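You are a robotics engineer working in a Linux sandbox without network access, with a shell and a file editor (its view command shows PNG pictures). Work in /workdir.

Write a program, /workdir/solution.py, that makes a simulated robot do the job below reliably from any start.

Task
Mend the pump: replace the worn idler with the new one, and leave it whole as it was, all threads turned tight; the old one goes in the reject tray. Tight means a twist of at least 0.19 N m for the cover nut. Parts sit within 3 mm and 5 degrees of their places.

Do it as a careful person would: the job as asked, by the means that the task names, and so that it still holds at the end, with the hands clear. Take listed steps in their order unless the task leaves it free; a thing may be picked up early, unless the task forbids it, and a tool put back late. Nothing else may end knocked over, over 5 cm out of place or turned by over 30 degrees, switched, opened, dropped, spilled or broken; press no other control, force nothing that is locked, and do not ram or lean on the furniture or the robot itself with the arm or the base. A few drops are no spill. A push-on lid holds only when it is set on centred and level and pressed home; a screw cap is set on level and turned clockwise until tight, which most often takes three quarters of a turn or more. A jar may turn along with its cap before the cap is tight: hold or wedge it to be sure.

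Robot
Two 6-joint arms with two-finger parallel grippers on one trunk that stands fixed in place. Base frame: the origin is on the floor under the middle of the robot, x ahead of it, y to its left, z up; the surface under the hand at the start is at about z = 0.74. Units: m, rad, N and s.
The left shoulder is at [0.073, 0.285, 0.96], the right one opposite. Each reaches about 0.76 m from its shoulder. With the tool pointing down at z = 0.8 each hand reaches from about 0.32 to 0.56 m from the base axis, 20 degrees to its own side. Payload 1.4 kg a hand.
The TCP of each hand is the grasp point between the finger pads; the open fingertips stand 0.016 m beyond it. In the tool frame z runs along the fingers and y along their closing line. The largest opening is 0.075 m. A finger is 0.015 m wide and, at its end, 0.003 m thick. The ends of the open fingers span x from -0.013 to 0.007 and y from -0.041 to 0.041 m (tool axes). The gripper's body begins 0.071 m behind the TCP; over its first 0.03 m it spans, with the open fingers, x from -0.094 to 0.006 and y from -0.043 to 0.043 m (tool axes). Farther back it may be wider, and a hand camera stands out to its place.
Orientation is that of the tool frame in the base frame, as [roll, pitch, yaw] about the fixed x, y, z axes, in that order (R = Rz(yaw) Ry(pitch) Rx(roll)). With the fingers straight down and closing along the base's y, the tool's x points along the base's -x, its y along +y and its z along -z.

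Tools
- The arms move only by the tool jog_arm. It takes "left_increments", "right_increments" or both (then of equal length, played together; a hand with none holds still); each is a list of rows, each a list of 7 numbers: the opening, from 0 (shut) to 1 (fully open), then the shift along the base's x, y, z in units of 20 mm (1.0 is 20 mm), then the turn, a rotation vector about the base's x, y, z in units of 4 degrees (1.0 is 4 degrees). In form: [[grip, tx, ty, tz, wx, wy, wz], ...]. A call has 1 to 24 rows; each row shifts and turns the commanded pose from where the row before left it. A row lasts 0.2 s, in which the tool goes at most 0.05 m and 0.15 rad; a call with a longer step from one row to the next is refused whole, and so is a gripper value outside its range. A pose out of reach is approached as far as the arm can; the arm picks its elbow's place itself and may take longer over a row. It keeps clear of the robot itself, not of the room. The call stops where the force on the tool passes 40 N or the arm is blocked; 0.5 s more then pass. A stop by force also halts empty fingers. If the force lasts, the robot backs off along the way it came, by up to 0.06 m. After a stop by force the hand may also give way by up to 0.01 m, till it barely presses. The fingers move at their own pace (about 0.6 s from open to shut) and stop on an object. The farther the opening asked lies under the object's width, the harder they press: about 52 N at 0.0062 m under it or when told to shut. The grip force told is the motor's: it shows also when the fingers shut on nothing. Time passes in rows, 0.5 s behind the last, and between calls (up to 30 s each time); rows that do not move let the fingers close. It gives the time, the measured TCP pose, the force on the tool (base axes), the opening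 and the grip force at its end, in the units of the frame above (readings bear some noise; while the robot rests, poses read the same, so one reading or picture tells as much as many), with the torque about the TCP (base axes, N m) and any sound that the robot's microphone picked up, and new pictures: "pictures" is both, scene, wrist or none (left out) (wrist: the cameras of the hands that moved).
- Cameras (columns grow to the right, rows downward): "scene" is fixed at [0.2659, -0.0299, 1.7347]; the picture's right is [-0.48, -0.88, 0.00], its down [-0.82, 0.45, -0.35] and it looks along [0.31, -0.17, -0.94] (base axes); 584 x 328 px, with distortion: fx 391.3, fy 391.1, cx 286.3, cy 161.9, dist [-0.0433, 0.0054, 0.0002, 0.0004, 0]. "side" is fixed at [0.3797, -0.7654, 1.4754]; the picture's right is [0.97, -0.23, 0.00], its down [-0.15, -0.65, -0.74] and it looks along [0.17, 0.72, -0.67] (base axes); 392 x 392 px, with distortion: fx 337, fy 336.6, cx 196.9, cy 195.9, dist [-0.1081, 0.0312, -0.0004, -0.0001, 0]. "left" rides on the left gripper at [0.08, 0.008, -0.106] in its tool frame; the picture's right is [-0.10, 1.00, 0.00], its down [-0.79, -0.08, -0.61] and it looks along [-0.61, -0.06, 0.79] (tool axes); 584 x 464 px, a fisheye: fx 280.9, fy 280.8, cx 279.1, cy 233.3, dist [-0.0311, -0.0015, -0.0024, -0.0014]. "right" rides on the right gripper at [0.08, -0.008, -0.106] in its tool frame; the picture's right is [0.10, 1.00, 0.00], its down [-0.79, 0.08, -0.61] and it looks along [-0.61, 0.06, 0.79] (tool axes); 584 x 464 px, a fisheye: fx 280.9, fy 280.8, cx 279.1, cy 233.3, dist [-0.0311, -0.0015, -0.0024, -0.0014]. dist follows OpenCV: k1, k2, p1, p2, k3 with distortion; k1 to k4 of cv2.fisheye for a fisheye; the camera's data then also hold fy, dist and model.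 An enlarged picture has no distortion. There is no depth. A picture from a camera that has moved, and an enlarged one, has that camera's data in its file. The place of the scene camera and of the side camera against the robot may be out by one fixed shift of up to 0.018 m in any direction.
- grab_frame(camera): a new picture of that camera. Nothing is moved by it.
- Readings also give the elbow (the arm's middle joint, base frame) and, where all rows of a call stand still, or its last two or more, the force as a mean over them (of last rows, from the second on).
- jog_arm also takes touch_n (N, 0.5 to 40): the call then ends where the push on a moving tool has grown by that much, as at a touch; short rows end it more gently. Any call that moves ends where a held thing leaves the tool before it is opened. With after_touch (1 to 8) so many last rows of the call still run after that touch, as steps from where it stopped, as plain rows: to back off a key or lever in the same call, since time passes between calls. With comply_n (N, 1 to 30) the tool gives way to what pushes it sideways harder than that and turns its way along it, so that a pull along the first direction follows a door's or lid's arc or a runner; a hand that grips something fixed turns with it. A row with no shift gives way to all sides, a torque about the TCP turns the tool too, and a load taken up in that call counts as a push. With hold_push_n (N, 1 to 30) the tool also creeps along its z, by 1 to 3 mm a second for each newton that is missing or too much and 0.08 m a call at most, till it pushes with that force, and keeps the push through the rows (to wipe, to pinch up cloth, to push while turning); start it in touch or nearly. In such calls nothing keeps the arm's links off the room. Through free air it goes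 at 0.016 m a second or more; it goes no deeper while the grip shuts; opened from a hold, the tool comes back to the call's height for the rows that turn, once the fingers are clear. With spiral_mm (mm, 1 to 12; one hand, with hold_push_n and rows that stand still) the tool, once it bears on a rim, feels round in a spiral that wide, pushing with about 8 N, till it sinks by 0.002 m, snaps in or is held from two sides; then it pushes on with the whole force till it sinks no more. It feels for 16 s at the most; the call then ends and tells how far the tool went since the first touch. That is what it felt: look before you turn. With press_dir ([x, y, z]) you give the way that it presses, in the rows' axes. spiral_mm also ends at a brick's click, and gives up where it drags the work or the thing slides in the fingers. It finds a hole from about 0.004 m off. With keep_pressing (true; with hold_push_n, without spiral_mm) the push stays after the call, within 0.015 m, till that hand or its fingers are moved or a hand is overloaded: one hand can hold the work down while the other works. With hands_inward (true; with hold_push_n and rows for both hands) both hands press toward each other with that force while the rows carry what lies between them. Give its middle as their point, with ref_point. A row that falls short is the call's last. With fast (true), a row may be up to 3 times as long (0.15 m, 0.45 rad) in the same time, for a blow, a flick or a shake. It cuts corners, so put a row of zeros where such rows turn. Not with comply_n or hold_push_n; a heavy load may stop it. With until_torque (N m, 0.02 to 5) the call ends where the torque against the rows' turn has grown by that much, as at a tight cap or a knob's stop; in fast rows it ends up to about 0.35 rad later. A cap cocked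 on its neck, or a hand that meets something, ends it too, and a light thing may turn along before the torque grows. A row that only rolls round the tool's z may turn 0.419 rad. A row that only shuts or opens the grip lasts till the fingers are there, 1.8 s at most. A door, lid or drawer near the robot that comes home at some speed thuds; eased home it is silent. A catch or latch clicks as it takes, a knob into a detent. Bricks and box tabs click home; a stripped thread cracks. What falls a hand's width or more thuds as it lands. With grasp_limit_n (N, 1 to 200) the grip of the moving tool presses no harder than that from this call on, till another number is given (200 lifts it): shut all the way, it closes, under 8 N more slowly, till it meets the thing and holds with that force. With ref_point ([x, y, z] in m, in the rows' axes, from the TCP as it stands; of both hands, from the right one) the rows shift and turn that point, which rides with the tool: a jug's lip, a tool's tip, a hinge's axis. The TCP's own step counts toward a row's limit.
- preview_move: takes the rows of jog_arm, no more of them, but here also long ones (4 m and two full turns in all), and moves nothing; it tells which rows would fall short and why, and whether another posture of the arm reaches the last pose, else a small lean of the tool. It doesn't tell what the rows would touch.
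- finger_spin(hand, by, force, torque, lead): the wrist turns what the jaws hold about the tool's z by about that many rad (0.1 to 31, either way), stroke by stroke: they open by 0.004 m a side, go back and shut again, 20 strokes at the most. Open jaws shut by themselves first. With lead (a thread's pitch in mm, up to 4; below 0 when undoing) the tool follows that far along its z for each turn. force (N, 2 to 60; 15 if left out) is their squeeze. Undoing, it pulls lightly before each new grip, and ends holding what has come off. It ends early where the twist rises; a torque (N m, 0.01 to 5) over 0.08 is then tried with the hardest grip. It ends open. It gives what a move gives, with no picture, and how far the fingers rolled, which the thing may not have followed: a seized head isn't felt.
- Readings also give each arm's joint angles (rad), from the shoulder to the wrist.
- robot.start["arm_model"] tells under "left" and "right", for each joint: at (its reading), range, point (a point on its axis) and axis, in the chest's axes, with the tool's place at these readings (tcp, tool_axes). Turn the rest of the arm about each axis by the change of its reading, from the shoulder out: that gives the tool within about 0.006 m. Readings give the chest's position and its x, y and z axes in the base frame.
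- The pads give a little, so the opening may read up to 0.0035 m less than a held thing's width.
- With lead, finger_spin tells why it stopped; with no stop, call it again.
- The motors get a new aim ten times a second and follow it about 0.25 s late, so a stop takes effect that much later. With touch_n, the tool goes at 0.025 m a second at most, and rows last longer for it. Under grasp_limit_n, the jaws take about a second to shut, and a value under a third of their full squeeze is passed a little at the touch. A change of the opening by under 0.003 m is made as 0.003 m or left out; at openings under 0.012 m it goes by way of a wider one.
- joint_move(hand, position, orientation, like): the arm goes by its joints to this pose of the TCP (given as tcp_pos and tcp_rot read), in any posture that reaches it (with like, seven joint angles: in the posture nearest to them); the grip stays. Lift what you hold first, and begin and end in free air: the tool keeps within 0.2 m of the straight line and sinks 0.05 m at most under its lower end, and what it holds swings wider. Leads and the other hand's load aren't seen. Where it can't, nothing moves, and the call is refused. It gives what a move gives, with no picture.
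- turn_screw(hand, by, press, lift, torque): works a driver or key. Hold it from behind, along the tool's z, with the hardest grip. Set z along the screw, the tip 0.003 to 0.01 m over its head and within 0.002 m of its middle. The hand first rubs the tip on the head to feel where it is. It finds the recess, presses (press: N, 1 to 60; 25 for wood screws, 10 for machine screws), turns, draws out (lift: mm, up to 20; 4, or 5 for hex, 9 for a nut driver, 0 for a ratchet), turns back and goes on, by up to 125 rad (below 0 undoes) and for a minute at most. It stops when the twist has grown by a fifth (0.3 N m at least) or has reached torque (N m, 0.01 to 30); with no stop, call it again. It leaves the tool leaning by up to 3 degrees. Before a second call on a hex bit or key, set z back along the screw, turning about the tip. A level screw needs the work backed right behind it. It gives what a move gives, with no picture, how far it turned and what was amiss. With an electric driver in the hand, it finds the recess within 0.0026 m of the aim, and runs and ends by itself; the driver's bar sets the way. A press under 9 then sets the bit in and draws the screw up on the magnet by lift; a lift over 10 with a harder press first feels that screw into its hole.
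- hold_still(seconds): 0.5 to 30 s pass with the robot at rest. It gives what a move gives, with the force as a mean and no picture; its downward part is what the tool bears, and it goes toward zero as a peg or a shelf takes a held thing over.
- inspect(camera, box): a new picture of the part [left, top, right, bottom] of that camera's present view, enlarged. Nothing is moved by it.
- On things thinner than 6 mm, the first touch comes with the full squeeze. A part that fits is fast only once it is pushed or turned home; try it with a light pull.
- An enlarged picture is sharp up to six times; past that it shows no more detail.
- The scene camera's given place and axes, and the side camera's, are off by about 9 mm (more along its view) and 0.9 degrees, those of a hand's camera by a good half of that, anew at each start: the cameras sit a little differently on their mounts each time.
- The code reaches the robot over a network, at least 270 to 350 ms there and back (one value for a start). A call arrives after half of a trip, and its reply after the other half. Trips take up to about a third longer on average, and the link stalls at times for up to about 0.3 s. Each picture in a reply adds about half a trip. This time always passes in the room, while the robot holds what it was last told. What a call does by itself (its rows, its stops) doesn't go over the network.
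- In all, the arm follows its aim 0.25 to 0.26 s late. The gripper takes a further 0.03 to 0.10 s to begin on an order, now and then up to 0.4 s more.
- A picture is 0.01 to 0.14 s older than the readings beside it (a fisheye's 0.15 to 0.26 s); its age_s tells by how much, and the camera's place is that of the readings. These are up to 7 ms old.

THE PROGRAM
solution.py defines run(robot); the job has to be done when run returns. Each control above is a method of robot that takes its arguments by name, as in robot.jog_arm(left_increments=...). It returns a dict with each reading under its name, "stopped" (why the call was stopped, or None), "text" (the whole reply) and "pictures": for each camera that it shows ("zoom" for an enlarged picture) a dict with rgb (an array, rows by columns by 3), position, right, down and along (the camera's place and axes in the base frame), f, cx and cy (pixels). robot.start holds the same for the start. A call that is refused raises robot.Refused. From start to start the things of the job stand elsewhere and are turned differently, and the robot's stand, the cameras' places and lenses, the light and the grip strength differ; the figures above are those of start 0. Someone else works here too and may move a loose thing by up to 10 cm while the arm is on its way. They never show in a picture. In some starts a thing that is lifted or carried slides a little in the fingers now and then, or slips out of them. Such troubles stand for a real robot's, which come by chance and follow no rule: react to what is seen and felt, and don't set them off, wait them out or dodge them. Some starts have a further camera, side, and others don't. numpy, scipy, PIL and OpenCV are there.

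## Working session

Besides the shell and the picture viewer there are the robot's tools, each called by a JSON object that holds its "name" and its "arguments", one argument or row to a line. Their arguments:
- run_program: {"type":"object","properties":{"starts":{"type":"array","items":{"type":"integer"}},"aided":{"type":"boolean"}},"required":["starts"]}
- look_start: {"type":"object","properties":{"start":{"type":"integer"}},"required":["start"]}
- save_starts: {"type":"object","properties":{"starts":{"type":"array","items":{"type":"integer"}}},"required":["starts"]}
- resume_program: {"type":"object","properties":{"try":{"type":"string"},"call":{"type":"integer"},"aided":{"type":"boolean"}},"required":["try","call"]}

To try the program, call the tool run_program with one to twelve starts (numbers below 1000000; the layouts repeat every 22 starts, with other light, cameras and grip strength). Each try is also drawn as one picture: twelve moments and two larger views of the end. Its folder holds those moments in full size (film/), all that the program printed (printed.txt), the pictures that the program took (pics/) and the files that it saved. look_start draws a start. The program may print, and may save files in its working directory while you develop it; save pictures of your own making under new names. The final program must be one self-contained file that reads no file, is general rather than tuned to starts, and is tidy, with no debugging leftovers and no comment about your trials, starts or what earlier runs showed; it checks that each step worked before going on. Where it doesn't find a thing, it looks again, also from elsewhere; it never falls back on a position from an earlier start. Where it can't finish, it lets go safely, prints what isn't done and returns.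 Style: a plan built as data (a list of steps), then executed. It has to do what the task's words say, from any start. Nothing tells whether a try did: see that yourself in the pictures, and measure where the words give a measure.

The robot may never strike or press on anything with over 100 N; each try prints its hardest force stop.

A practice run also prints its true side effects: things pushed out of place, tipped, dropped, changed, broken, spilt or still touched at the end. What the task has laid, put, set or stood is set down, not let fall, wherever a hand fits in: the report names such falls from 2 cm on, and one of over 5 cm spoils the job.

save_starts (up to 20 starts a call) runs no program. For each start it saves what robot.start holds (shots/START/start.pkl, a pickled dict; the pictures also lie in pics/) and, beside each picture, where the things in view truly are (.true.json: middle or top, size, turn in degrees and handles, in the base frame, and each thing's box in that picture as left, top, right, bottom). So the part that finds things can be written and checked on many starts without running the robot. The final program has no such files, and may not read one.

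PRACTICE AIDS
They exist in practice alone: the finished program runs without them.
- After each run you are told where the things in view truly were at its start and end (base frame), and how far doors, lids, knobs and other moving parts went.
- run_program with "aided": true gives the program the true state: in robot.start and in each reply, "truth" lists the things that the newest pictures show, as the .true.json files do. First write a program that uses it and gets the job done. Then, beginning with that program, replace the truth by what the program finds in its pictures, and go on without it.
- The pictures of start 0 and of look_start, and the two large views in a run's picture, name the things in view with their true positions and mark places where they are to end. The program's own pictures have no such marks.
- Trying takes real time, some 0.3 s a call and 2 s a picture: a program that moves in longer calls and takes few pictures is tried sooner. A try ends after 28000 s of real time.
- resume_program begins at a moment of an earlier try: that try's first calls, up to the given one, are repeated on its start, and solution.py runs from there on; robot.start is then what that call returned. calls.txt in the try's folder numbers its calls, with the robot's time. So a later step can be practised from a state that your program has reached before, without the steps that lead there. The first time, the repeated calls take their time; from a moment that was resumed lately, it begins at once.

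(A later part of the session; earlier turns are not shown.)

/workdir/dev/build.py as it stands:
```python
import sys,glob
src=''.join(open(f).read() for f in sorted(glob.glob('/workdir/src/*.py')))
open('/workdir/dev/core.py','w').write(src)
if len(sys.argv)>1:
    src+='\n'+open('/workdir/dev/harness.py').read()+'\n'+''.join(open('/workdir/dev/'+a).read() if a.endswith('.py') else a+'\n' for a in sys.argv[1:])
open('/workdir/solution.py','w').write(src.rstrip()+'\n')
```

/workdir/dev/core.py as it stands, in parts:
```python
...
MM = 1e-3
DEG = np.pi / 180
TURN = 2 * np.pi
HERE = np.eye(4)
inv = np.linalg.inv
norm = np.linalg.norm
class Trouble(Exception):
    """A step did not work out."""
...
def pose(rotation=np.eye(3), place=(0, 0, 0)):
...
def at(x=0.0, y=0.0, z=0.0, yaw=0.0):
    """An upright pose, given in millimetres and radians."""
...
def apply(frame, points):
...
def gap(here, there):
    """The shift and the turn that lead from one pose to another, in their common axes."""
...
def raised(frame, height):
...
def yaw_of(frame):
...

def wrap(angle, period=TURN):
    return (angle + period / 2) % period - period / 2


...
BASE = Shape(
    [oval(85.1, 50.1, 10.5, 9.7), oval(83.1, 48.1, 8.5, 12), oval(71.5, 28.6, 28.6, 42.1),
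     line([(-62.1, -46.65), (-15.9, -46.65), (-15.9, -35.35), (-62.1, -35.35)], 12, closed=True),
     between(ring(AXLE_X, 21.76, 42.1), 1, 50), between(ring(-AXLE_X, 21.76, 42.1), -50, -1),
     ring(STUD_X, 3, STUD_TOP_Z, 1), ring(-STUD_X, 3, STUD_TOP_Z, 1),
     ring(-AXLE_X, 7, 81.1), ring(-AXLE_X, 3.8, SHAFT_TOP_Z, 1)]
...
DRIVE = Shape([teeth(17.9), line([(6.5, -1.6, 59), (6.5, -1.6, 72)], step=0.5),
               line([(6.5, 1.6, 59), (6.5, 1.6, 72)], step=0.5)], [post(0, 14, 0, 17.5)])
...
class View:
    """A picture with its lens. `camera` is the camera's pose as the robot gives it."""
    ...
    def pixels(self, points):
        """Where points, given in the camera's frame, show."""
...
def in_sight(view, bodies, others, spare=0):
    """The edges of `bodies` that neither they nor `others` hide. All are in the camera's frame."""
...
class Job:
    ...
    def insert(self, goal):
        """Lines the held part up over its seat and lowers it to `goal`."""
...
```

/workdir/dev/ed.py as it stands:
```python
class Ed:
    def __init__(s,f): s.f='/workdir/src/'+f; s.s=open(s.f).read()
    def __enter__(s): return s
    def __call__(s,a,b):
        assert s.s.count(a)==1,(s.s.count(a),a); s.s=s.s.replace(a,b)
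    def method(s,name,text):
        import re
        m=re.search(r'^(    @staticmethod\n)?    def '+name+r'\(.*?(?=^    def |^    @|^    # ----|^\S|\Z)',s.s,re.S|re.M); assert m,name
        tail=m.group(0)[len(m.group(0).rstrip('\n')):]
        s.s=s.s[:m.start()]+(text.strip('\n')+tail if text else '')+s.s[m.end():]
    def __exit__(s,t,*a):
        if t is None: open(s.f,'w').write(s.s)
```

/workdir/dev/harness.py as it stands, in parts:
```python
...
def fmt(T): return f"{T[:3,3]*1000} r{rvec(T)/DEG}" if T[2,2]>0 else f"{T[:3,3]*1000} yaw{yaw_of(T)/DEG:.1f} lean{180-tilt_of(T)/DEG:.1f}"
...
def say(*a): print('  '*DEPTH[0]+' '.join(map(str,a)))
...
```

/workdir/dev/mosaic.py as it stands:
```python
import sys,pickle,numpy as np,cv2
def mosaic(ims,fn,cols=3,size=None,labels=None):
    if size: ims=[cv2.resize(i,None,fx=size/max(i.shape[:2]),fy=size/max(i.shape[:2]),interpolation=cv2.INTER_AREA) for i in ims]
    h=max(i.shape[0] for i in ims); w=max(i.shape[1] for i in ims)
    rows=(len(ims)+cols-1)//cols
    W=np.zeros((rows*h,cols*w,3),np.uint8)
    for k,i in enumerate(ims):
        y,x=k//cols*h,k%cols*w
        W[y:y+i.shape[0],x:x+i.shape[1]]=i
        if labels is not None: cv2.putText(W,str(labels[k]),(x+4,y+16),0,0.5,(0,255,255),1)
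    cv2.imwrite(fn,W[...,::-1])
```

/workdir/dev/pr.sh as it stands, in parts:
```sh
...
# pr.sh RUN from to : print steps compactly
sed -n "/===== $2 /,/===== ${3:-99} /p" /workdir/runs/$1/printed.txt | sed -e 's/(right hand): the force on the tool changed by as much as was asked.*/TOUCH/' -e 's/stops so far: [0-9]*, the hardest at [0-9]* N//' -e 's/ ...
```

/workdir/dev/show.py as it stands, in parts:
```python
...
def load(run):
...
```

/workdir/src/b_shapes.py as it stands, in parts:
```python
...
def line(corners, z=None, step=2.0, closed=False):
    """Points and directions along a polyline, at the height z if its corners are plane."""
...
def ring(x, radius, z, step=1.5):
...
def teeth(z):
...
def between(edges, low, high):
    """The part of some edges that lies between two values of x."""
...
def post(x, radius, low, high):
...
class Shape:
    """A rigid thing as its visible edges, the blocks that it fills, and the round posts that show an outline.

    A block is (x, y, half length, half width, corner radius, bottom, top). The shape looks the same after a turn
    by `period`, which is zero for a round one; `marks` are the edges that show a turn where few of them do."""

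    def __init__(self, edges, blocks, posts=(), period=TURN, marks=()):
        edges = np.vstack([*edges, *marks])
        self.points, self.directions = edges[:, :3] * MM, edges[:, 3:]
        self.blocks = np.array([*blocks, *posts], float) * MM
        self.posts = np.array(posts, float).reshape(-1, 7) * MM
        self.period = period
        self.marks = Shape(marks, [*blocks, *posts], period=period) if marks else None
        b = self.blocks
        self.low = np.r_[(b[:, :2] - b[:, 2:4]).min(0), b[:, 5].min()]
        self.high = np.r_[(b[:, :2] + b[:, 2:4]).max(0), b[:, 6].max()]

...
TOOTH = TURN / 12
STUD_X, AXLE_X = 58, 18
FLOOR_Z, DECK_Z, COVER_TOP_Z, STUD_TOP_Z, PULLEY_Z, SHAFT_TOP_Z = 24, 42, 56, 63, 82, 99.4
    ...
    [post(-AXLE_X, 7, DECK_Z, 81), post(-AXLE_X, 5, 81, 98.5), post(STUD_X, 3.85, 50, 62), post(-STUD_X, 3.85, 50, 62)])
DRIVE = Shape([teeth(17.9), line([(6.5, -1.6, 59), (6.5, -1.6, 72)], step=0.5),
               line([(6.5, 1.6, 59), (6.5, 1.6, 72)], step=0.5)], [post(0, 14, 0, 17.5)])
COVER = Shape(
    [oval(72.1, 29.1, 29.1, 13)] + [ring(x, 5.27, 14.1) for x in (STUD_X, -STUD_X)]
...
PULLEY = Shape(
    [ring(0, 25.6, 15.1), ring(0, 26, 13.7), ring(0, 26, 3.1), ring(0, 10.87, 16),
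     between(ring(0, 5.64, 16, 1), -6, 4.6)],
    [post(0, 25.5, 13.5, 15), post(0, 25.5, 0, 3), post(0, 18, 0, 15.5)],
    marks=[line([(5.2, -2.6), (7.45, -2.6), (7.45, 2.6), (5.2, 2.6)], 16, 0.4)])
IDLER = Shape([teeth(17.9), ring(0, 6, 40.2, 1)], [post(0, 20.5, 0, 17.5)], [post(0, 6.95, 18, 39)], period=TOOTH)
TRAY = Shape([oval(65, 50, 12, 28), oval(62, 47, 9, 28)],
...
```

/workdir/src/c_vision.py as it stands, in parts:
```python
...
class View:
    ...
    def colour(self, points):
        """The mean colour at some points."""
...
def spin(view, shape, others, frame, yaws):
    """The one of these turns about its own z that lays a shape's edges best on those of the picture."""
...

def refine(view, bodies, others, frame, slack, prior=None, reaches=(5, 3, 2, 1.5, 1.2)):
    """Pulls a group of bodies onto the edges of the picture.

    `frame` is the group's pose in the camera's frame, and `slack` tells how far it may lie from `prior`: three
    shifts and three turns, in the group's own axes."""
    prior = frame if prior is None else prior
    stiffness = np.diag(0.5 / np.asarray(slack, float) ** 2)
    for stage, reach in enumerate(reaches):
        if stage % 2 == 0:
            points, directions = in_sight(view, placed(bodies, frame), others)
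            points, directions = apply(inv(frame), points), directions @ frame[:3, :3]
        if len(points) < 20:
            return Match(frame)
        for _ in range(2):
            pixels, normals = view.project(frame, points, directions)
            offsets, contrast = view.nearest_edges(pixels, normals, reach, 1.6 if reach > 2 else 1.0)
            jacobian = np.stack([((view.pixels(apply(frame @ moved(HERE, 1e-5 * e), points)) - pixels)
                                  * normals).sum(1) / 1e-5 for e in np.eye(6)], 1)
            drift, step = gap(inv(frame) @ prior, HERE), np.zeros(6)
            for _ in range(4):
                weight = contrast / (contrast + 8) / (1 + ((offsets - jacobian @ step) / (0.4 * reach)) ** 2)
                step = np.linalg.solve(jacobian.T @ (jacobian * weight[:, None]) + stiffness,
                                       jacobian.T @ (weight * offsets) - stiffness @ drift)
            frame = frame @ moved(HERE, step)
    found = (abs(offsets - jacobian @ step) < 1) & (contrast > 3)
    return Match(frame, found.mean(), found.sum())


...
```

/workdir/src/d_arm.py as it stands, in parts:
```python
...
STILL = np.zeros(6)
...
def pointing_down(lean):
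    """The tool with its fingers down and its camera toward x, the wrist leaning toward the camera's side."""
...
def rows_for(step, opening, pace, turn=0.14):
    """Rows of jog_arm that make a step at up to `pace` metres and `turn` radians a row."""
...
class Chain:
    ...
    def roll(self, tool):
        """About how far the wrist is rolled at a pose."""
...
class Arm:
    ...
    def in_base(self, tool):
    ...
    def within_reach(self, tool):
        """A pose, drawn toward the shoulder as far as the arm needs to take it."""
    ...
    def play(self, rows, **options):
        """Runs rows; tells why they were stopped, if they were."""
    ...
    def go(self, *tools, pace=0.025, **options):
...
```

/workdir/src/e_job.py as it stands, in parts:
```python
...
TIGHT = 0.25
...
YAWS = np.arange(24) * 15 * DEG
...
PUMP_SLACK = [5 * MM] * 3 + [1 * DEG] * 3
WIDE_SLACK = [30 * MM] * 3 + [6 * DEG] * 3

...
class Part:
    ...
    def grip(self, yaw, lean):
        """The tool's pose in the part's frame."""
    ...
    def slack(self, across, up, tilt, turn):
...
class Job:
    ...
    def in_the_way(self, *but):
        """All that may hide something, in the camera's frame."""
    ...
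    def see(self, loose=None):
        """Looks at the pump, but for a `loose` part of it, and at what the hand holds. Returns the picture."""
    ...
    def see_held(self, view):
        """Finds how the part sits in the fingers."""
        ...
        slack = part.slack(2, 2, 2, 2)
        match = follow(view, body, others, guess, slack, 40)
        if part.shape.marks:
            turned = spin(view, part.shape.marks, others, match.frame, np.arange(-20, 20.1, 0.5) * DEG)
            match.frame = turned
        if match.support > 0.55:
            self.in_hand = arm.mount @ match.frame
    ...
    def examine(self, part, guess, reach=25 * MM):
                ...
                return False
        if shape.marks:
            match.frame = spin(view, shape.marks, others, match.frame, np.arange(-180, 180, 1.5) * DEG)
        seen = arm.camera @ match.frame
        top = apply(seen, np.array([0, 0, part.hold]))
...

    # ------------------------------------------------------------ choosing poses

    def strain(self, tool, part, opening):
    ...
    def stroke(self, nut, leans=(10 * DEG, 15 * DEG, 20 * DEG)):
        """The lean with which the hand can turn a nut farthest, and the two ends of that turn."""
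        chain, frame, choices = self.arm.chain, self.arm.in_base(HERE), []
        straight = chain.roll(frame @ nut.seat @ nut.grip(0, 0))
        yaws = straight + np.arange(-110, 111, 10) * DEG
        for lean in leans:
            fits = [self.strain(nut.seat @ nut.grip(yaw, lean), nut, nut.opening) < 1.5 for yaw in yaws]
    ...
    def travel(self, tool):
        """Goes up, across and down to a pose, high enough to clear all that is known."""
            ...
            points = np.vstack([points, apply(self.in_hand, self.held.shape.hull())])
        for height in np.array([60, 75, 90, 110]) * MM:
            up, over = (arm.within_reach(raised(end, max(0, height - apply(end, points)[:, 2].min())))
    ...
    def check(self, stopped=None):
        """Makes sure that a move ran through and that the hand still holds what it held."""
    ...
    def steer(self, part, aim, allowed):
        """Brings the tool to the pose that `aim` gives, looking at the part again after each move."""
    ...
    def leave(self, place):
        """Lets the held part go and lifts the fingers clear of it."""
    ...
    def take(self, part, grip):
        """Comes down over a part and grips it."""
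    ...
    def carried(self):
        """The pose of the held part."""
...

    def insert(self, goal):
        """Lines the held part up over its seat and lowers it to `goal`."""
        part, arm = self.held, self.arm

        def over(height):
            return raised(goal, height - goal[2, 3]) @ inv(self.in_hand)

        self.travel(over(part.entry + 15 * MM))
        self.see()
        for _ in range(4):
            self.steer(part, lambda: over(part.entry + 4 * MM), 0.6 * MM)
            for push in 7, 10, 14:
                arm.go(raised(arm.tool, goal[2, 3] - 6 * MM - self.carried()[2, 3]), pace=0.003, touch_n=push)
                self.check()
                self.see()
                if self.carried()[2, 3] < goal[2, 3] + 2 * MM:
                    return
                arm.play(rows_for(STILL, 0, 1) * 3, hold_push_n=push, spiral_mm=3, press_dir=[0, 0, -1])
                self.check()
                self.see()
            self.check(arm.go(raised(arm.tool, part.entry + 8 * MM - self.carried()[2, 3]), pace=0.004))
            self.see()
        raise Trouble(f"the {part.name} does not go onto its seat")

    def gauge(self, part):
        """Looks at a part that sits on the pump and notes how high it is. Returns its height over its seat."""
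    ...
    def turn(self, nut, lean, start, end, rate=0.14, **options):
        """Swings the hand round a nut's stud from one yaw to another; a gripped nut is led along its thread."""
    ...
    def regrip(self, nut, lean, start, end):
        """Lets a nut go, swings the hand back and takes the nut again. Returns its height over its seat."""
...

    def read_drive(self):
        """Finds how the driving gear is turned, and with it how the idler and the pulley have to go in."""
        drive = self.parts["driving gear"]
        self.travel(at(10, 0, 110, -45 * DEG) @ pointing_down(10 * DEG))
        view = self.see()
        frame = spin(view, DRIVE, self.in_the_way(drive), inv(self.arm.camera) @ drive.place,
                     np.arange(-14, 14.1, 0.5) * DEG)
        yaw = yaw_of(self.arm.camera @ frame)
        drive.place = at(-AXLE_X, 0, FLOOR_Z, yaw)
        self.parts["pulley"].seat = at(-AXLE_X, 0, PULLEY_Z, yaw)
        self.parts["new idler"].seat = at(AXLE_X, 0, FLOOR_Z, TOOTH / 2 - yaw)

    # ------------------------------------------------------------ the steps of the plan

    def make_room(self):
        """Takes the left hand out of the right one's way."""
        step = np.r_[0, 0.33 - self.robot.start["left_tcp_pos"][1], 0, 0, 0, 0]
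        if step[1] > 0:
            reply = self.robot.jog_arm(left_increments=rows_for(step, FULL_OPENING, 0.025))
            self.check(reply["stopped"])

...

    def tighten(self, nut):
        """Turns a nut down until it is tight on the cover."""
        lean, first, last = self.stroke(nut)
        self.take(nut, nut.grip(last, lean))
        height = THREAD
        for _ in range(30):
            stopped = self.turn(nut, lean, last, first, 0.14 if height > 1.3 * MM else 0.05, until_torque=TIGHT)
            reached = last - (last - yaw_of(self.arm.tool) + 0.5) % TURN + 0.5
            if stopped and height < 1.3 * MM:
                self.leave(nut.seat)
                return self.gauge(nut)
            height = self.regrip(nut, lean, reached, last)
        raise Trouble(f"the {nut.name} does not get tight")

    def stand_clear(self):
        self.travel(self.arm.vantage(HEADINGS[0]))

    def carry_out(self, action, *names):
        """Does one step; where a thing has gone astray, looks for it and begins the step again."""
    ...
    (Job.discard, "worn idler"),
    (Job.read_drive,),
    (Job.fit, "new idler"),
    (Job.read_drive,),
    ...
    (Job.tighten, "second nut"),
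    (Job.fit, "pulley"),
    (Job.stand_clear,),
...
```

```bash
cd /workdir; cat > dev/t14.py <<'E'
import sys; sys.path.insert(0,'/workdir/dev')
from show import *
P=load('014_start2'); ims=[]
for i in (363,390,457,536,658,671):
    p,s=P[i]; v=View(p); C=inv(s['tool']@s['mount'])
    c=v.pixels(apply(C,np.array([[-.018,0,.088]])))[0]; k=4
    sc=v.focal[0]/norm(apply(C,np.array([-.018,0,.088])))*0.018
    M=np.array([[200/sc,0,200-c[0]*200/sc],[0,200/sc,200-c[1]*200/sc]])
    im=cv2.warpAffine(v.rgb,M,(400,400),flags=cv2.INTER_CUBIC); im=np.clip(im*1.5,0,255).astype(np.uint8)
    pts,_=in_sight(v,[(DRIVE,C@s['parts']['driving gear'][0])],[(BASE,C)])
    for q in v.pixels(pts)[::2]@M[:,:2].T+M[:,2]: cv2.circle(im,(int(q[0]),int(q[1])),0,(255,0,0),-1)
    ims.append(im)
mosaic(ims,'/workdir/dev/m1.png',3,400,(363,390,457,536,658,671))
E
python3 dev/t14.py
```

```text
(no output)
```

View /workdir/dev/m1.png

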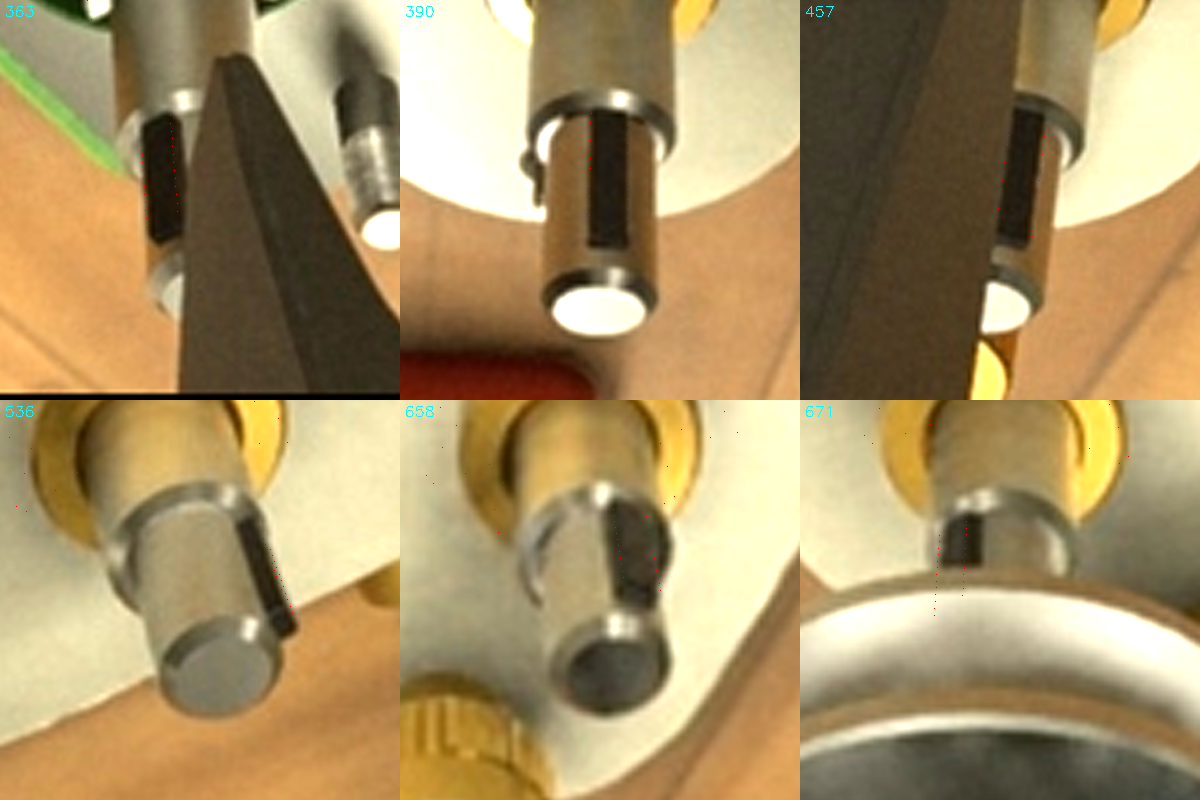

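```bash
cd /workdir; cat > dev/p1.py <<'E'
from ed import Ed
import re
with Ed('b_shapes.py') as e:
    e('''DRIVE = Shape([teeth(17.9), line([(6.5, -1.6, 59), (6.5, -1.6, 72)], step=0.5),
               line([(6.5, 1.6, 59), (6.5, 1.6, 72)], step=0.5)], [post(0, 14, 0, 17.5)])
''','''DRIVE = Shape([teeth(17.9)], [post(0, 14, 0, 17.5)])
KEY = np.array([(x, y, z) for x in (5.2, 5.8, 6.4) for y in np.linspace(-1.6, 1.6, 9) for z in range(61, 70)]) * MM
''')
    e('''    [post(0, 25.5, 13.5, 15), post(0, 25.5, 0, 3), post(0, 18, 0, 15.5)],
    marks=[line([(5.2, -2.6), (7.45, -2.6), (7.45, 2.6), (5.2, 2.6)], 16, 0.4)])
''','''    [post(0, 25.5, 13.5, 15), post(0, 25.5, 0, 3), post(0, 18, 0, 15.5)])
KEYWAY = Shape([between(ring(0, 5, 16, 0.5), -6, 4.3), line([(4.6, -2.1), (7, -2.1), (7, 2.1), (4.6, 2.1)], 16, 0.25)],
               [post(0, 18, 0, 15.5)])
''')
    e('''by `period`, which is zero for a round one; `marks` are the edges that show a turn where few of them do."""''','''by `period`, which is zero for a round one."""''')
    e('''period=TURN, marks=()):
        edges = np.vstack([*edges, *marks])''','''period=TURN):
        edges = np.vstack(edges)''')
    e('''        self.marks = Shape(marks, [*blocks, *posts], period=period) if marks else None
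''','')
    e('post(0, 18, 0, 15.5)])\nKEYWAY','post(0, 18, 0, 15.5)], period=0)\nKEYWAY')
with Ed('c_vision.py') as e:
    e.s=re.sub(r'def spin\(.*?\n\n\ndef refine','def refine',e.s,flags=re.S)
with Ed('e_job.py') as e:
    e('''        if part.shape.marks:
            turned = spin(view, part.shape.marks, others, match.frame, np.arange(-20, 20.1, 0.5) * DEG)
            match.frame = turned
''','')
    e('''        if shape.marks:
            match.frame = spin(view, shape.marks, others, match.frame, np.arange(-180, 180, 1.5) * DEG)
''','''        if shape is PULLEY:
            keyway = max((refine(view, [(KEYWAY, HERE)], others, match.frame @ at(yaw=yaw), KEYWAY_SLACK)
                          for yaw in YAWS), key=lambda m: m.count)
            match.frame = match.frame @ at(yaw=yaw_of(inv(match.frame) @ keyway.frame))
''')
    e('''WIDE_SLACK =''','''KEYWAY_SLACK = [1 * MM, 1 * MM, 1e-5, 1e-4, 1e-4, 15 * DEG]
WIDE_SLACK =''')
    e.method('read_drive','''
    def read_drive(self):
        """Finds how the driving gear is turned, by its dark key and its teeth; idler and pulley go in to match."""
        drive, arm = self.parts["driving gear"], self.arm
        for side in self.unrolled(drive.seat) + np.array([55, -25, -100]) * DEG:
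            self.travel(arm.within_reach(at(-AXLE_X, 0, 130, side) @ pointing_down(10 * DEG)))
            view = self.see()
            frames = [inv(arm.camera) @ drive.seat @ at(yaw=side + yaw * DEG) for yaw in range(-60, 61)]
            shades = [view.colour(apply(frame, KEY)).mean() for frame in frames]
            if min(shades) < 0.6 * np.median(shades):
                break
        else:
            raise Trouble("the key on the shaft is nowhere to be seen")
        teeth_seen = refine(view, [(DRIVE, HERE)], self.in_the_way(drive), frames[np.argmin(shades)],
                            drive.slack(0.3, 0.3, 0.1, 5))
        yaw = yaw_of(arm.camera @ teeth_seen.frame)
        drive.place = drive.seat @ at(yaw=yaw)
        self.parts["pulley"].seat = at(-AXLE_X, 0, PULLEY_Z, yaw)
        self.parts["new idler"].seat = at(AXLE_X, 0, FLOOR_Z, TOOTH / 2 - yaw)
''')
    e('''        chain, frame, choices = self.arm.chain, self.arm.in_base(HERE), []
        straight = chain.roll(frame @ nut.seat @ nut.grip(0, 0))
        yaws = straight + np.arange(-110, 111, 10) * DEG
''','''        yaws, choices = self.unrolled(nut.seat) + np.arange(-110, 111, 10) * DEG, []
''')
    e('''    # ------------------------------------------------------------ choosing poses
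''','''    def unrolled(self, place):
        """The yaw that the hand has over a place when its wrist is not rolled."""
        return self.arm.chain.roll(self.arm.in_base(pose(pointing_down(0)[:3, :3], place[:3, 3])))

    # ------------------------------------------------------------ choosing poses
''')
    e.method('insert','''
    def insert(self, goal):
        """Lines the held part up over its seat and lowers it to `goal`; it pushes harder only while it is in line."""
        part, arm = self.held, self.arm

        def over(height):
            return raised(goal, height - goal[2, 3]) @ inv(self.in_hand)

        self.travel(over(part.entry + 15 * MM))
        self.see()
        for _ in range(4):
            self.steer(part, lambda: over(part.entry + 5 * MM), 0.6 * MM)
            for push in 7, 12, 18, 26:
                arm.go(raised(arm.tool, goal[2, 3] - 6 * MM - self.carried()[2, 3]), pace=0.003, touch_n=push)
                self.check()
                self.see()
                miss = gap(self.carried(), goal)
                if -miss[2] < 1.5 * MM:
                    return
                if norm(miss[:2]) > 1.5 * MM:
                    break
            self.check(arm.go(raised(arm.tool, part.entry + 8 * MM - self.carried()[2, 3]), pace=0.004))
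            self.see()
        raise Trouble(f"the {part.name} does not go onto its seat")
''')
    e.method('tighten','''
    def tighten(self, nut):
        """Turns a nut down on the cover, until two strokes in a row have ended at the tightening torque."""
        lean, first, last = self.stroke(nut)
        self.take(nut, nut.grip(last, lean))
        height, stops = self.carried()[2, 3] - nut.seat[2, 3], 0
        for _ in range(40):
            rate = 0.14 if height > 1.3 * MM else 0.05
            stopped = self.turn(nut, lean, last, max(first, last - 23 * rate), rate, until_torque=TIGHT)
            reached = last - (last - yaw_of(self.arm.tool) + 0.5) % TURN + 0.5
            stops = stops + 1 if stopped and "torque" in stopped and height < 1.3 * MM else 0
            if stops > 1 and last - reached < 0.5:
                self.leave(nut.seat)
                return self.gauge(nut)
            height = self.regrip(nut, lean, reached, last)
        raise Trouble(f"the {nut.name} does not get tight")
''')
    e('''    (Job.fit, "pulley"),''','''    (Job.read_drive,),
    (Job.fit, "pulley"),''')
    e('np.array([60, 75, 90, 110])','np.array([50, 62, 75, 90, 110])')
E
cd dev; python3 p1.py; cd ..; python3 - <<'E'
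import pickle
L=pickle.load(open('/workdir/runs/014_start2/log.pkl','rb'))
for n,name,k,r in L:
    if n in (531,655): print(repr(r['stopped']))
E
cat > dev/e5.py <<'E'
def EXPERIMENT(job):
    nut=job.parts['first nut']; arm=job.arm
    job.carry_out(Job.tighten,'first nut')
    job.carry_out(Job.read_drive); say('drive',fmt(job.parts['driving gear'].place))
    job.carry_out(Job.fit,'pulley'); job.stand_clear()
    lean,first,last=job.stroke(nut)
    job.take(nut,nut.grip(first,lean))
    for tq in (0.05,0.1,0.15,0.2,0.25,0.3,0.4):
        job.turn(nut,lean,first,first+1.0,0.05,until_torque=tq)
        reached=first+wrap(yaw_of(arm.tool)-first); say('undo',tq,reached-first)
        job.regrip(nut,lean,reached,first)
        if reached-first>0.8: break
E
python3 dev/build.py "RESUME='014_start2/state_658.pkl'" e5.py
```

```text
'stopped in row 13 (right hand): the torque grew by the amount asked; the commanded pose is now the measured one'
'stopped in row 17 (right hand): the torque grew by the amount asked; the commanded pose is now the measured one'
```

{"name": "resume_program", "arguments": {
  "try": "runs/014_start2",
  "call": 658,
  "aided": true
}}

```text
start 2: the program ran to its end; ended at 1507 s after 84 calls; force stops 0; side effects: pump nut1 is still touched; picture: runs/015_start2/film.png
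truly, at the start (base frame, m): driving gear middle [0.47, -0.082, 0.801], turned -90.0 degrees; idler middle [0.385, -0.055, 0.76], turned -116.0 degrees; pump cover middle [0.47, -0.1, 0.792], turned -90.0 degrees; pump pulley middle [0.47, -0.082, 0.83], turned -90.0 degrees; cover nut middle [0.47, -0.042, 0.806], turned -90.0 degrees; cover nut middle [0.47, -0.158, 0.806], turned -90.0 degrees; worn idler middle [0.471, -0.119, 0.784], turned 75.0 degrees; pump scrap top [0.495, 0.17, 0.744], turned -87.0 degrees; reject tray middle [0.495, 0.17, 0.754], turned -87.0 degrees; safety goggles middle [0.625, -0.36, 0.777], turned -102.0 degrees
truly, at the end (base frame, m): driving gear middle [0.47, -0.082, 0.801], turned -90.0 degrees; idler middle [0.47, -0.118, 0.784], turned 134.0 degrees; pump cover middle [0.47, -0.1, 0.792], turned -90.0 degrees; pump pulley middle [0.47, -0.082, 0.83], turned -91.0 degrees; cover nut middle [0.47, -0.042, 0.806], turned -107.0 degrees; cover nut middle [0.47, -0.158, 0.807], turned 130.0 degrees; worn idler middle [0.503, 0.176, 0.764], turned 33.0 degrees; pump scrap top [0.495, 0.17, 0.744], turned -87.0 degrees; safety goggles middle [0.625, -0.36, 0.777], turned -102.0 degrees; reject tray middle [0.495, 0.17, 0.754], turned -87.0 degrees; rubber mallet middle [0.655, 0.23, 0.769], turned -86.0 degrees; leaflet middle [0.848, -0.145, 0.873], turned -94.0 degrees

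= stroke(first nut) -> (0.1745,-2.7869,0.3547)
> take(first nut, [-3.77 -1.4  23.43] yaw-159.7 lean10.0) #713 t1457.8
  see #715 0.78/871 jump [-0.45  0.23  2.14] r[ 0.07 -0.18 -0.26] tool [ 52.65  -3.97 118.84] yaw-159.9 lean9.6
  > steer(first nut, ., 0.0030) #715 t1462.7
    see #717 0.76/822 jump [-2.33 -0.82  0.  ] r[-0.08  0.04  0.19] tool [ 51.58  -1.34 103.85] yaw-160.5 lean10.0
  > steer(first nut, ., 0.0012) #717 t1466.3
    see #719 0.82/879 jump [ 0.69  0.52 -0.19] r[-0.08 -0.05  0.02] tool [55.16 -0.26 83.11] yaw-159.6 lean9.7
    see #721 0.83/885 jump [-1.04 -0.6  -0.38] r[-0.07 -0.1   0.2 ] tool [54.35 -1.15 83.46] yaw-159.5 lean9.8
  #723 {'grasp_limit_n': 35} t1477.4 F[-0.9, -0.8, 1.5] M[0.15, -0.15, -0.05] w0.0248 g32.3 
#724 {'until_torque': 0.05} t1478.6 F[1.6, 0.6, 0.9] M[0.0, 0.01, 0.22] w0.0248 g31.8 stopped in row 3 (right hand): the torque grew by the amount asked; the commanded pose is now the measured one
undo 0.05 0.03278783949820685
> regrip(first nut, 0.1745, -2.7541, -2.7869) #724 t1478.6
  see #727 0.83/755 jump [ 0.61  0.54 -0.68] r[-0.01 -0.02 -0.09] tool [54.46 -0.35 78.12] yaw-160.6 lean9.9
  = gauge(first nut) -> 0.0002
  #729 {'grasp_limit_n': 35} t1485.0 F[3.4, 0.6, 1.7] M[-0.05, 0.13, -0.01] w0.025 g31.1 
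= regrip(first nut, 0.1745, -2.7541, -2.7869) -> 0.0002
#730 {'until_torque': 0.1} t1486.3 F[0.0, -0.9, 0.9] M[0.02, -0.06, 0.13] w0.025 g30.9 stopped in row 3 (right hand): the torque grew by the amount asked; the commanded pose is now the measured one
undo 0.1 0.0077721537456922896
> regrip(first nut, 0.1745, -2.7792, -2.7869) #730 t1486.3
  see #733 0.83/755 jump [-0.23 -0.61 -0.21] r[-0.1  -0.01 -0.12] tool [54.71 -1.54 76.84] yaw-160.4 lean9.8
  = gauge(first nut) -> 0.0002
  #735 {'grasp_limit_n': 35} t1492.3 F[-0.4, 0.3, -0.4] M[-0.07, 0.11, 0.02] w0.025 g31.9 
= regrip(first nut, 0.1745, -2.7792, -2.7869) -> 0.0002
#736 {'until_torque': 0.15} t1497.7 F[-0.3, 1.3, -1.9] M[-0.2, -0.01, -0.06] w0.025 g31.8 
undo 0.15 0.9580687236819934
> regrip(first nut, 0.1745, -1.8289, -2.7869) #736 t1497.7
  see #739 0.84/780 jump [-0.46 -0.37  0.45] r[-0.1  -0.02 -0.48] tool [52.76  0.22 82.03] yaw-156.8 lean9.6
  = gauge(first nut) -> 0.0003
  see #741 0.82/754 jump [-0.23  0.14  0.56] r[-0.18  0.01 -0.52] tool [54.61 -2.26 79.45] yaw-160.3 lean9.9
  = gauge(first nut) -> 0.0003
  #742 {'grasp_limit_n': 35} t1506.7 F[3.2, 1.6, 2.2] M[0.0, -0.1, 0.1] w0.0248 g31.9 
= regrip(first nut, 0.1745, -1.8289, -2.7869) -> 0.0003
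```

```bash
cd /workdir; sed -e 's/(right hand): the force on the tool changed by as much as was asked.*/TOUCH/' -e 's/  */ /2g' runs/015_start2/printed.txt | cut -c1-200 | head -75; python3 - <<'E'
import pickle
L=pickle.load(open('/workdir/runs/015_start2/log.pkl','rb'))
for n,name,k,r in L:
    t=[(x['yaw'],x['centre']) for x in r.get('truth',[]) if x['name']=='cover nut' and x['centre'][1]<-0.1]
    if t and name=='inspect': print(n,t,end=' ')
E
```

```text
= stroke(first nut) -> (0.1745,-2.7890,0.3526)
> take(first nut, [ 3.78 1.39 23.43] yaw20.2 lean10.0) #658 t0
  see #660 0.92/699 jump [-1.11 -0.86 1.57] r[-0.08 -0.23 0.1 ] tool [ 62.38 -1.33 119.53] yaw20.6 lean9.5
  > steer(first nut, ., 0.0030) #660 t1364.3
    see #662 0.92/698 jump [-1.58 -0.02 1.07] r[0.07 0.08 0.24] tool [ 57.11 2.55 108.24] yaw20.6 lean10.9
    see #664 0.90/656 jump [0.07 0.04 0.01] r[ 0.04 -0.02 0.02] tool [ 63.3 0.31 102.19] yaw20.1 lean10.0
  > steer(first nut, ., 0.0012) #664 t1371.2
    see #666 0.87/608 jump [ 1.08 0.59 -0.59] r[-0.06 -0.06 0.05] tool [62.3 1.98 83.07] yaw20.3 lean9.8
  #668 {'grasp_limit_n': 35} t1378.3 F[2.3, 1.8, 3.3] M[-0.02, 0.05, -0.02] w0.025 g31.4 
#669 {'until_torque': 0.25} t1380.6 F[-0.5, -1.0, 0.0] M[0.04, -0.08, 0.0] w0.0248 g30.4 stopped in row 5 (right hand): the torque grew by the amount asked; the commanded pose is now the measured one
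> regrip(first nut, 0.1745, 0.2079, 0.3526) #669 t1380.6
  see #672 0.92/488 jump [-0.4 0.35 -0.68] r[0.03 0.04 0.48] tool [64.12 3.59 78.46] yaw19.9 lean9.4
  = gauge(first nut) -> 0.0003
  see #674 0.92/477 jump [ 1.3 -0.15 -0.7 ] r[-0.09 -0.16 0.14] tool [64.93 0.43 75.6 ] yaw20.9 lean9.5
  = gauge(first nut) -> 0.0003
  see #676 0.91/484 jump [ 0.86 0.35 -0.3 ] r[-0.11 -0.09 0.11] tool [63.41 3.02 77.93] yaw21.0 lean9.7
  = gauge(first nut) -> 0.0003
  #678 {'grasp_limit_n': 35} t1391.1 F[-0.9, -0.9, -0.5] M[-0.04, 0.01, 0.0] w0.025 g30.7 
= regrip(first nut, 0.1745, 0.2079, 0.3526) -> 0.0003
#679 {'until_torque': 0.25} t1393.5 F[1.0, 1.3, 0.3] M[0.02, 0.14, -0.09] w0.0248 g30.0 stopped in row 5 (right hand): the torque grew by the amount asked; the commanded pose is now the measured one
see #682 0.90/684 jump [-0.62 -1.77 -0.54] r[-0.22 0.09 0.19] tool [62. 0.29 99.36] yaw11.3 lean10.3
= gauge(first nut) -> 0.0005
see #684 0.90/948 jump [ 0.37 -0.4 -0.13] r[-0.01 -0.11 0.14] tool [-19.94 -0.73 135.05] yaw-4.5 lean10.4
drive [-18. 0. 24.] r[0. 0. 1.16]
= choose_grip(pulley, .) -> [ 2.85 -2.85 17.93] yaw-45.0 lean10.0
> take(pulley, [ 2.85 -2.85 17.93] yaw-45.0 lean10.0) #684 t1400.3
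  examine #686 pulley True 0.85/273 0.85/272 guess [ 95.94 -131.12 2.3 ] -> [ 97.48 -127.72 -0.24] r[ 0. 0. -13.98]
  > steer(pulley, ., 0.0030) #686 t1405.3
    examine #688 pulley True 0.82/261 0.82/260 guess [ 97.48 -127.72 -0.24] -> [ 98.03 -128.31 -0.13] r[ 0. 0. -13.33]
    examine #690 pulley True 0.83/265 0.83/265 guess [ 98.03 -128.31 -0.13] -> [ 98.29 -128.49 0.13] r[ 0. 0. -13.68]
  > steer(pulley, ., 0.0012) #690 t1412.6
    examine #692 pulley True 0.82/251 0.82/252 guess [ 98.29 -128.49 0.13] -> [ 98.19 -128.64 -0.21] r[ 0. 0. -12.53]
  #694 {'grasp_limit_n': 45} t1420.3 F[-1.6, 0.0, 0.7] M[0.03, 0.04, -0.01] w0.0508 g41.6 
> lift() #694 t1420.3
  #695 {'touch_n': 25} t1422.0 F[0.1, 0.0, -2.1] M[-0.01, 0.0, -0.05] w0.0508 g41.7 
= choose_goal(.) -> [-18. 0. 82.] r[0. 0. 1.16]
> insert([-18. 0. 82.] r[0. 0. 1.16]) #695 t1422.0
  see #697 0.88/222 0.85/766 jump [ 1.52 -0.41 -0.21] r[ 0.12 -0.09 -0.16] carried [-16.55 2.75 117.33] r[1.07 0.39 0.78] hand [-1.91 0.06 18.03]
  > steer(pulley, ., 0.0006) #697 t1426.3
    see #699 0.85/216 0.86/688 jump [-1.82 -1.32 0.03] r[-0.08 0.06 0.32] carried [-21.05 -5.32 105.47] r[-0.93 0.32 1.61] hand [-2.03 0.1 18.27]
    see #701 0.85/214 0.85/689 jump [-0.53 -0.74 -0.29] r[-0.04 0.01 0.14] carried [-19. 0.02 103.49] r[-0.11 0.24 1.29] hand [-1.86 -0.01 18.05]
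    see #703 0.75/189 0.85/684 jump [ 0.52 -0.12 -0.62] r[-0.17 -0.04 0.02] carried [-17.12 -0.97 102.57] r[-1.58 -1.91 1.23] hand [-1.9 0.1 17.83]
    see #705 0.74/186 0.86/686 jump [ 0.68 0.08 -1.05] r[-0.19 -0.17 -0.07] carried [-15.8 0.62 100.9 ] r[-0.66 -1.1 1.3 ] hand [-1.75 0.06 17.63]
    see #707 0.74/186 0.85/688 jump [-0.54 -0.62 0.16] r[ 0.06 -0.11 0.14] carried [-17.46 -0.45 104.2 ] r[-0.16 -0.49 1.36] hand [-1.7 0.12 17.62]
  #708 {'touch_n': 7} t1448.9 F[-4.1, -1.0, -0.8] M[-0.01, -0.03, 0.03] w0.0508 g41.7 stopped in row 10 TOUCH
  see #709 0.78/197 0.87/649 jump [0.13 0.12 0.39] r[-0.01 -0.05 0.1 ] carried [-17.56 -0.07 83.5 ] r[-0.15 -0.35 1.33] hand [-1.83 0.06 17.7 ]
see #712 0.86/712 jump [ 0.86 -0.47 -1.66] r[-0.4 -0.06 -0.09] tool [-13.89 -2.29 121.39] yaw-44.3 lean10.9
= gauge(pulley) -> 0.0007
= stroke(first nut) -> (0.1745,-2.7869,0.3547)
> take(first nut, [-3.77 -1.4 23.43] yaw-159.7 lean10.0) #713 t1457.8
  see #715 0.78/871 jump [-0.45 0.23 2.14] r[ 0.07 -0.18 -0.26] tool [ 52.65 -3.97 118.84] yaw-159.9 lean9.6
  > steer(first nut, ., 0.0030) #715 t1462.7
    see #717 0.76/822 jump [-2.33 -0.82 0. ] r[-0.08 0.04 0.19] tool [ 51.58 -1.34 103.85] yaw-160.5 lean10.0
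  > steer(first nut, ., 0.0012) #717 t1466.3
    see #719 0.82/879 jump [ 0.69 0.52 -0.19] r[-0.08 -0.05 0.02] tool [55.16 -0.26 83.11] yaw-159.6 lean9.7
    see #721 0.83/885 jump [-1.04 -0.6 -0.38] r[-0.07 -0.1 0.2 ] tool [54.35 -1.15 83.46] yaw-159.5 lean9.8
  #723 {'grasp_limit_n': 35} t1477.4 F[-0.9, -0.8, 1.5] M[0.15, -0.15, -0.05] w0.0248 g32.3 
#724 {'until_torque': 0.05} t1478.6 F[1.6, 0.6, 0.9] M[0.0, 0.01, 0.22] w0.0248 g31.8 stopped in row 3 (right hand): the torque grew by the amount asked; the commanded pose is now the measured one
undo 0.05 0.03278783949820685
> regrip(first nut, 0.1745, -2.7541, -2.7869) #724 t1478.6
  see #727 0.83/755 jump [ 0.61 0.54 -0.68] r[-0.01 -0.02 -0.09] tool [54.46 -0.35 78.12] yaw-160.6 lean9.9
  = gauge(first nut) -> 0.0002
  #729 {'grasp_limit_n': 35} t1485.0 F[3.4, 0.6, 1.7] M[-0.05, 0.13, -0.01] w0.025 g31.1 
= regrip(first nut, 0.1745, -2.7541, -2.7869) -> 0.0002
#730 {'until_torque': 0.1} t1486.3 F[0.0, -0.9, 0.9] M[0.02, -0.06, 0.13] w0.025 g30.9 stopped in row 3 (right hand): the torque grew by the amount asked; the commanded pose is now the measured one
undo 0.1 0.0077721537456922896
> regrip(first nut, 0.1745, -2.7792, -2.7869) #730 t1486.3
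  see #733 0.83/755 jump [-0.23 -0.61 -0.21] r[-0.1 -0.01 -0.12] tool [54.71 -1.54 76.84] yaw-160.4 lean9.8
  = gauge(first nut) -> 0.0002
  #735 {'grasp_limit_n': 35} t1492.3 F[-0.4, 0.3, -0.4] M[-0.07, 0.11, 0.02] w0.025 g31.9 
= regrip(first nut, 0.1745, -2.7792, -2.7869) -> 0.0002
#736 {'until_torque': 0.15} t1497.7 F[-0.3, 1.3, -1.9] M[-0.2, -0.01, -0.06] w0.025 g31.8 
undo 0.15 0.9580687236819934
> regrip(first nut, 0.1745, -1.8289, -2.7869) #736 t1497.7
  see #739 0.84/780 jump [-0.46 -0.37 0.45] r[-0.1 -0.02 -0.48] tool [52.76 0.22 82.03] yaw-156.8 lean9.6
660 [(72.0, [0.47, -0.158, 0.806])] 662 [(72.0, [0.47, -0.158, 0.806])] 664 [(72.0, [0.47, -0.158, 0.806])] 666 [(72.0, [0.47, -0.158, 0.806])] 672 [(71.0, [0.47, -0.158, 0.806])] 674 [(71.0, [0.47, -0.158, 0.806])] 676 [(71.0, [0.47, -0.158, 0.806])] 682 [(71.0, [0.47, -0.158, 0.806])] 684 [(71.0, [0.47, -0.158, 0.806])] 686 [(71.0, [0.47, -0.158, 0.806])] 688 [(71.0, [0.47, -0.158, 0.806])] 690 [(71.0, [0.47, -0.158, 0.806])] 692 [(71.0, [0.47, -0.158, 0.806])] 697 [(71.0, [0.47, -0.158, 0.806])] 699 [(71.0, [0.47, -0.158, 0.806])] 701 [(71.0, [0.47, -0.158, 0.806])] 703 [(71.0, [0.47, -0.158, 0.806])] 705 [(71.0, [0.47, -0.158, 0.806])] 707 [(71.0, [0.47, -0.158, 0.806])] 709 [(71.0, [0.47, -0.158, 0.806])] 712 [(71.0, [0.47, -0.158, 0.806])] 715 [(71.0, [0.47, -0.158, 0.806])] 717 [(71.0, [0.47, -0.158, 0.806])] 719 [(71.0, [0.47, -0.158, 0.806])] 721 [(71.0, [0.47, -0.158, 0.806])] 727 [(73.0, [0.47, -0.158, 0.806])] 733 [(74.0, [0.47, -0.158, 0.806])] 739 [(130.0, [0.47, -0.158, 0.807])] 741 [(130.0, [0.47, -0.158, 0.807])] 
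```

View /workdir/runs/015_start2/film.png

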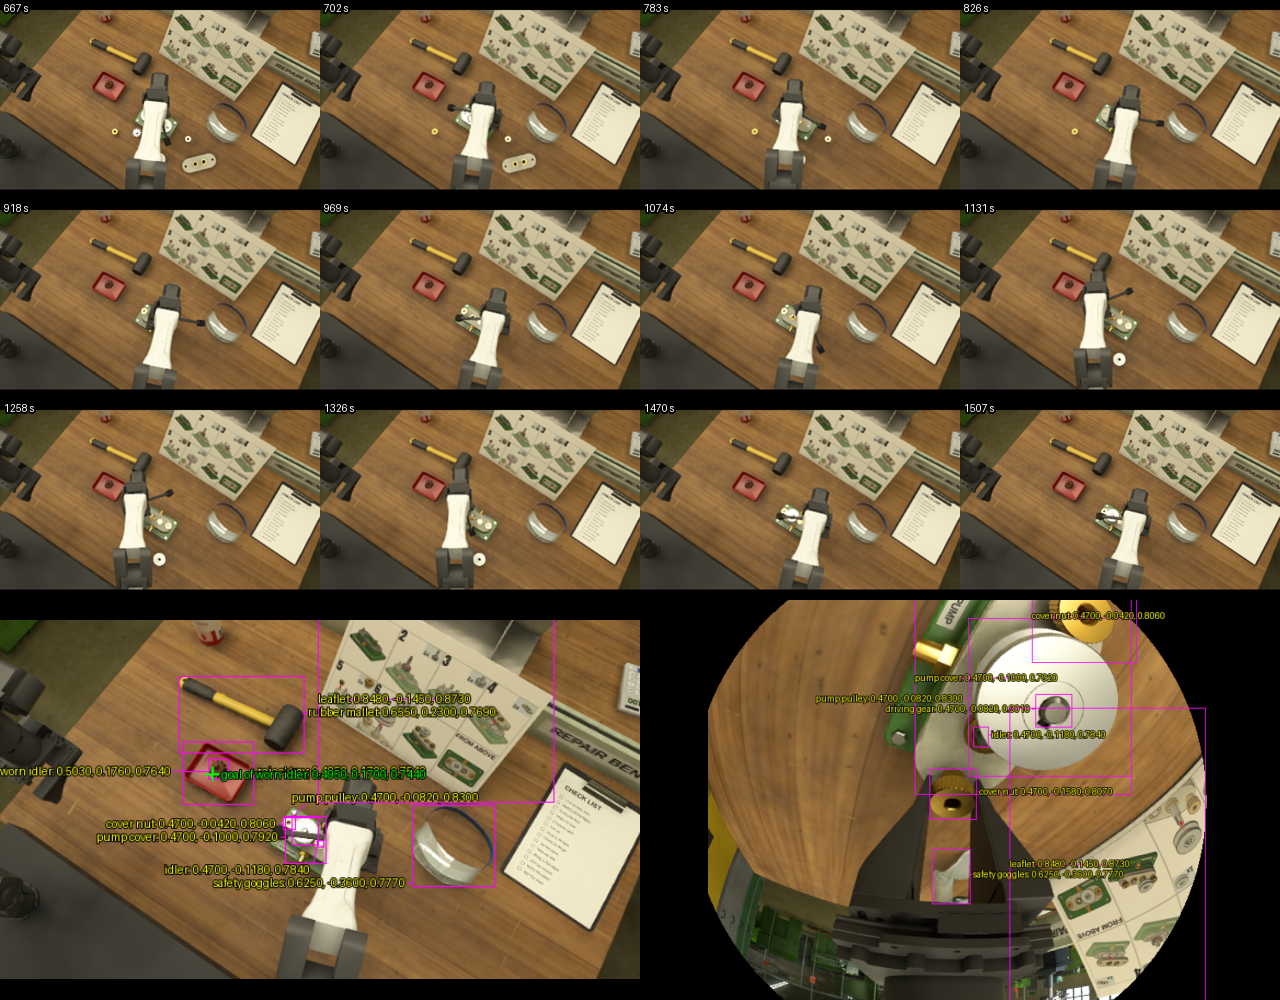

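```bash
cd /workdir; cat > dev/e5.py <<'E'
def EXPERIMENT(job):
    nut=job.parts['first nut']; arm=job.arm; nut.squeeze=200
    lean,first,last=job.stroke(nut)
    y=last-0.9
    job.take(nut,nut.grip(y,lean))
    def step(d):
        nonlocal y
        job.turn(nut,lean,y,y+d,0.05); y+=d
        arm.play(rows_for(STILL,0,1)*3); r=arm.reply
        t=job.robot.inspect(camera='right',box=[250,200,310,260]).get('truth',[])
        say(f"cmd {(y-last+0.9)/DEG:.1f} roll {arm.angles[5]/DEG:.1f} Mz {r['right_moment'][2]} g{r['right_gripper_force']}",[x['yaw'] for x in t if x['name']=='cover nut' and x['centre'][1]<-0.1],'heard' in r['text'])
    step(0.001)
    for k in range(8): step(0.05)
    for k in range(26): step(-0.04)
    for k in range(22): step(0.05)
E
python3 dev/build.py "RESUME='014_start2/state_658.pkl'" e5.py
```

```text
(no output)
```

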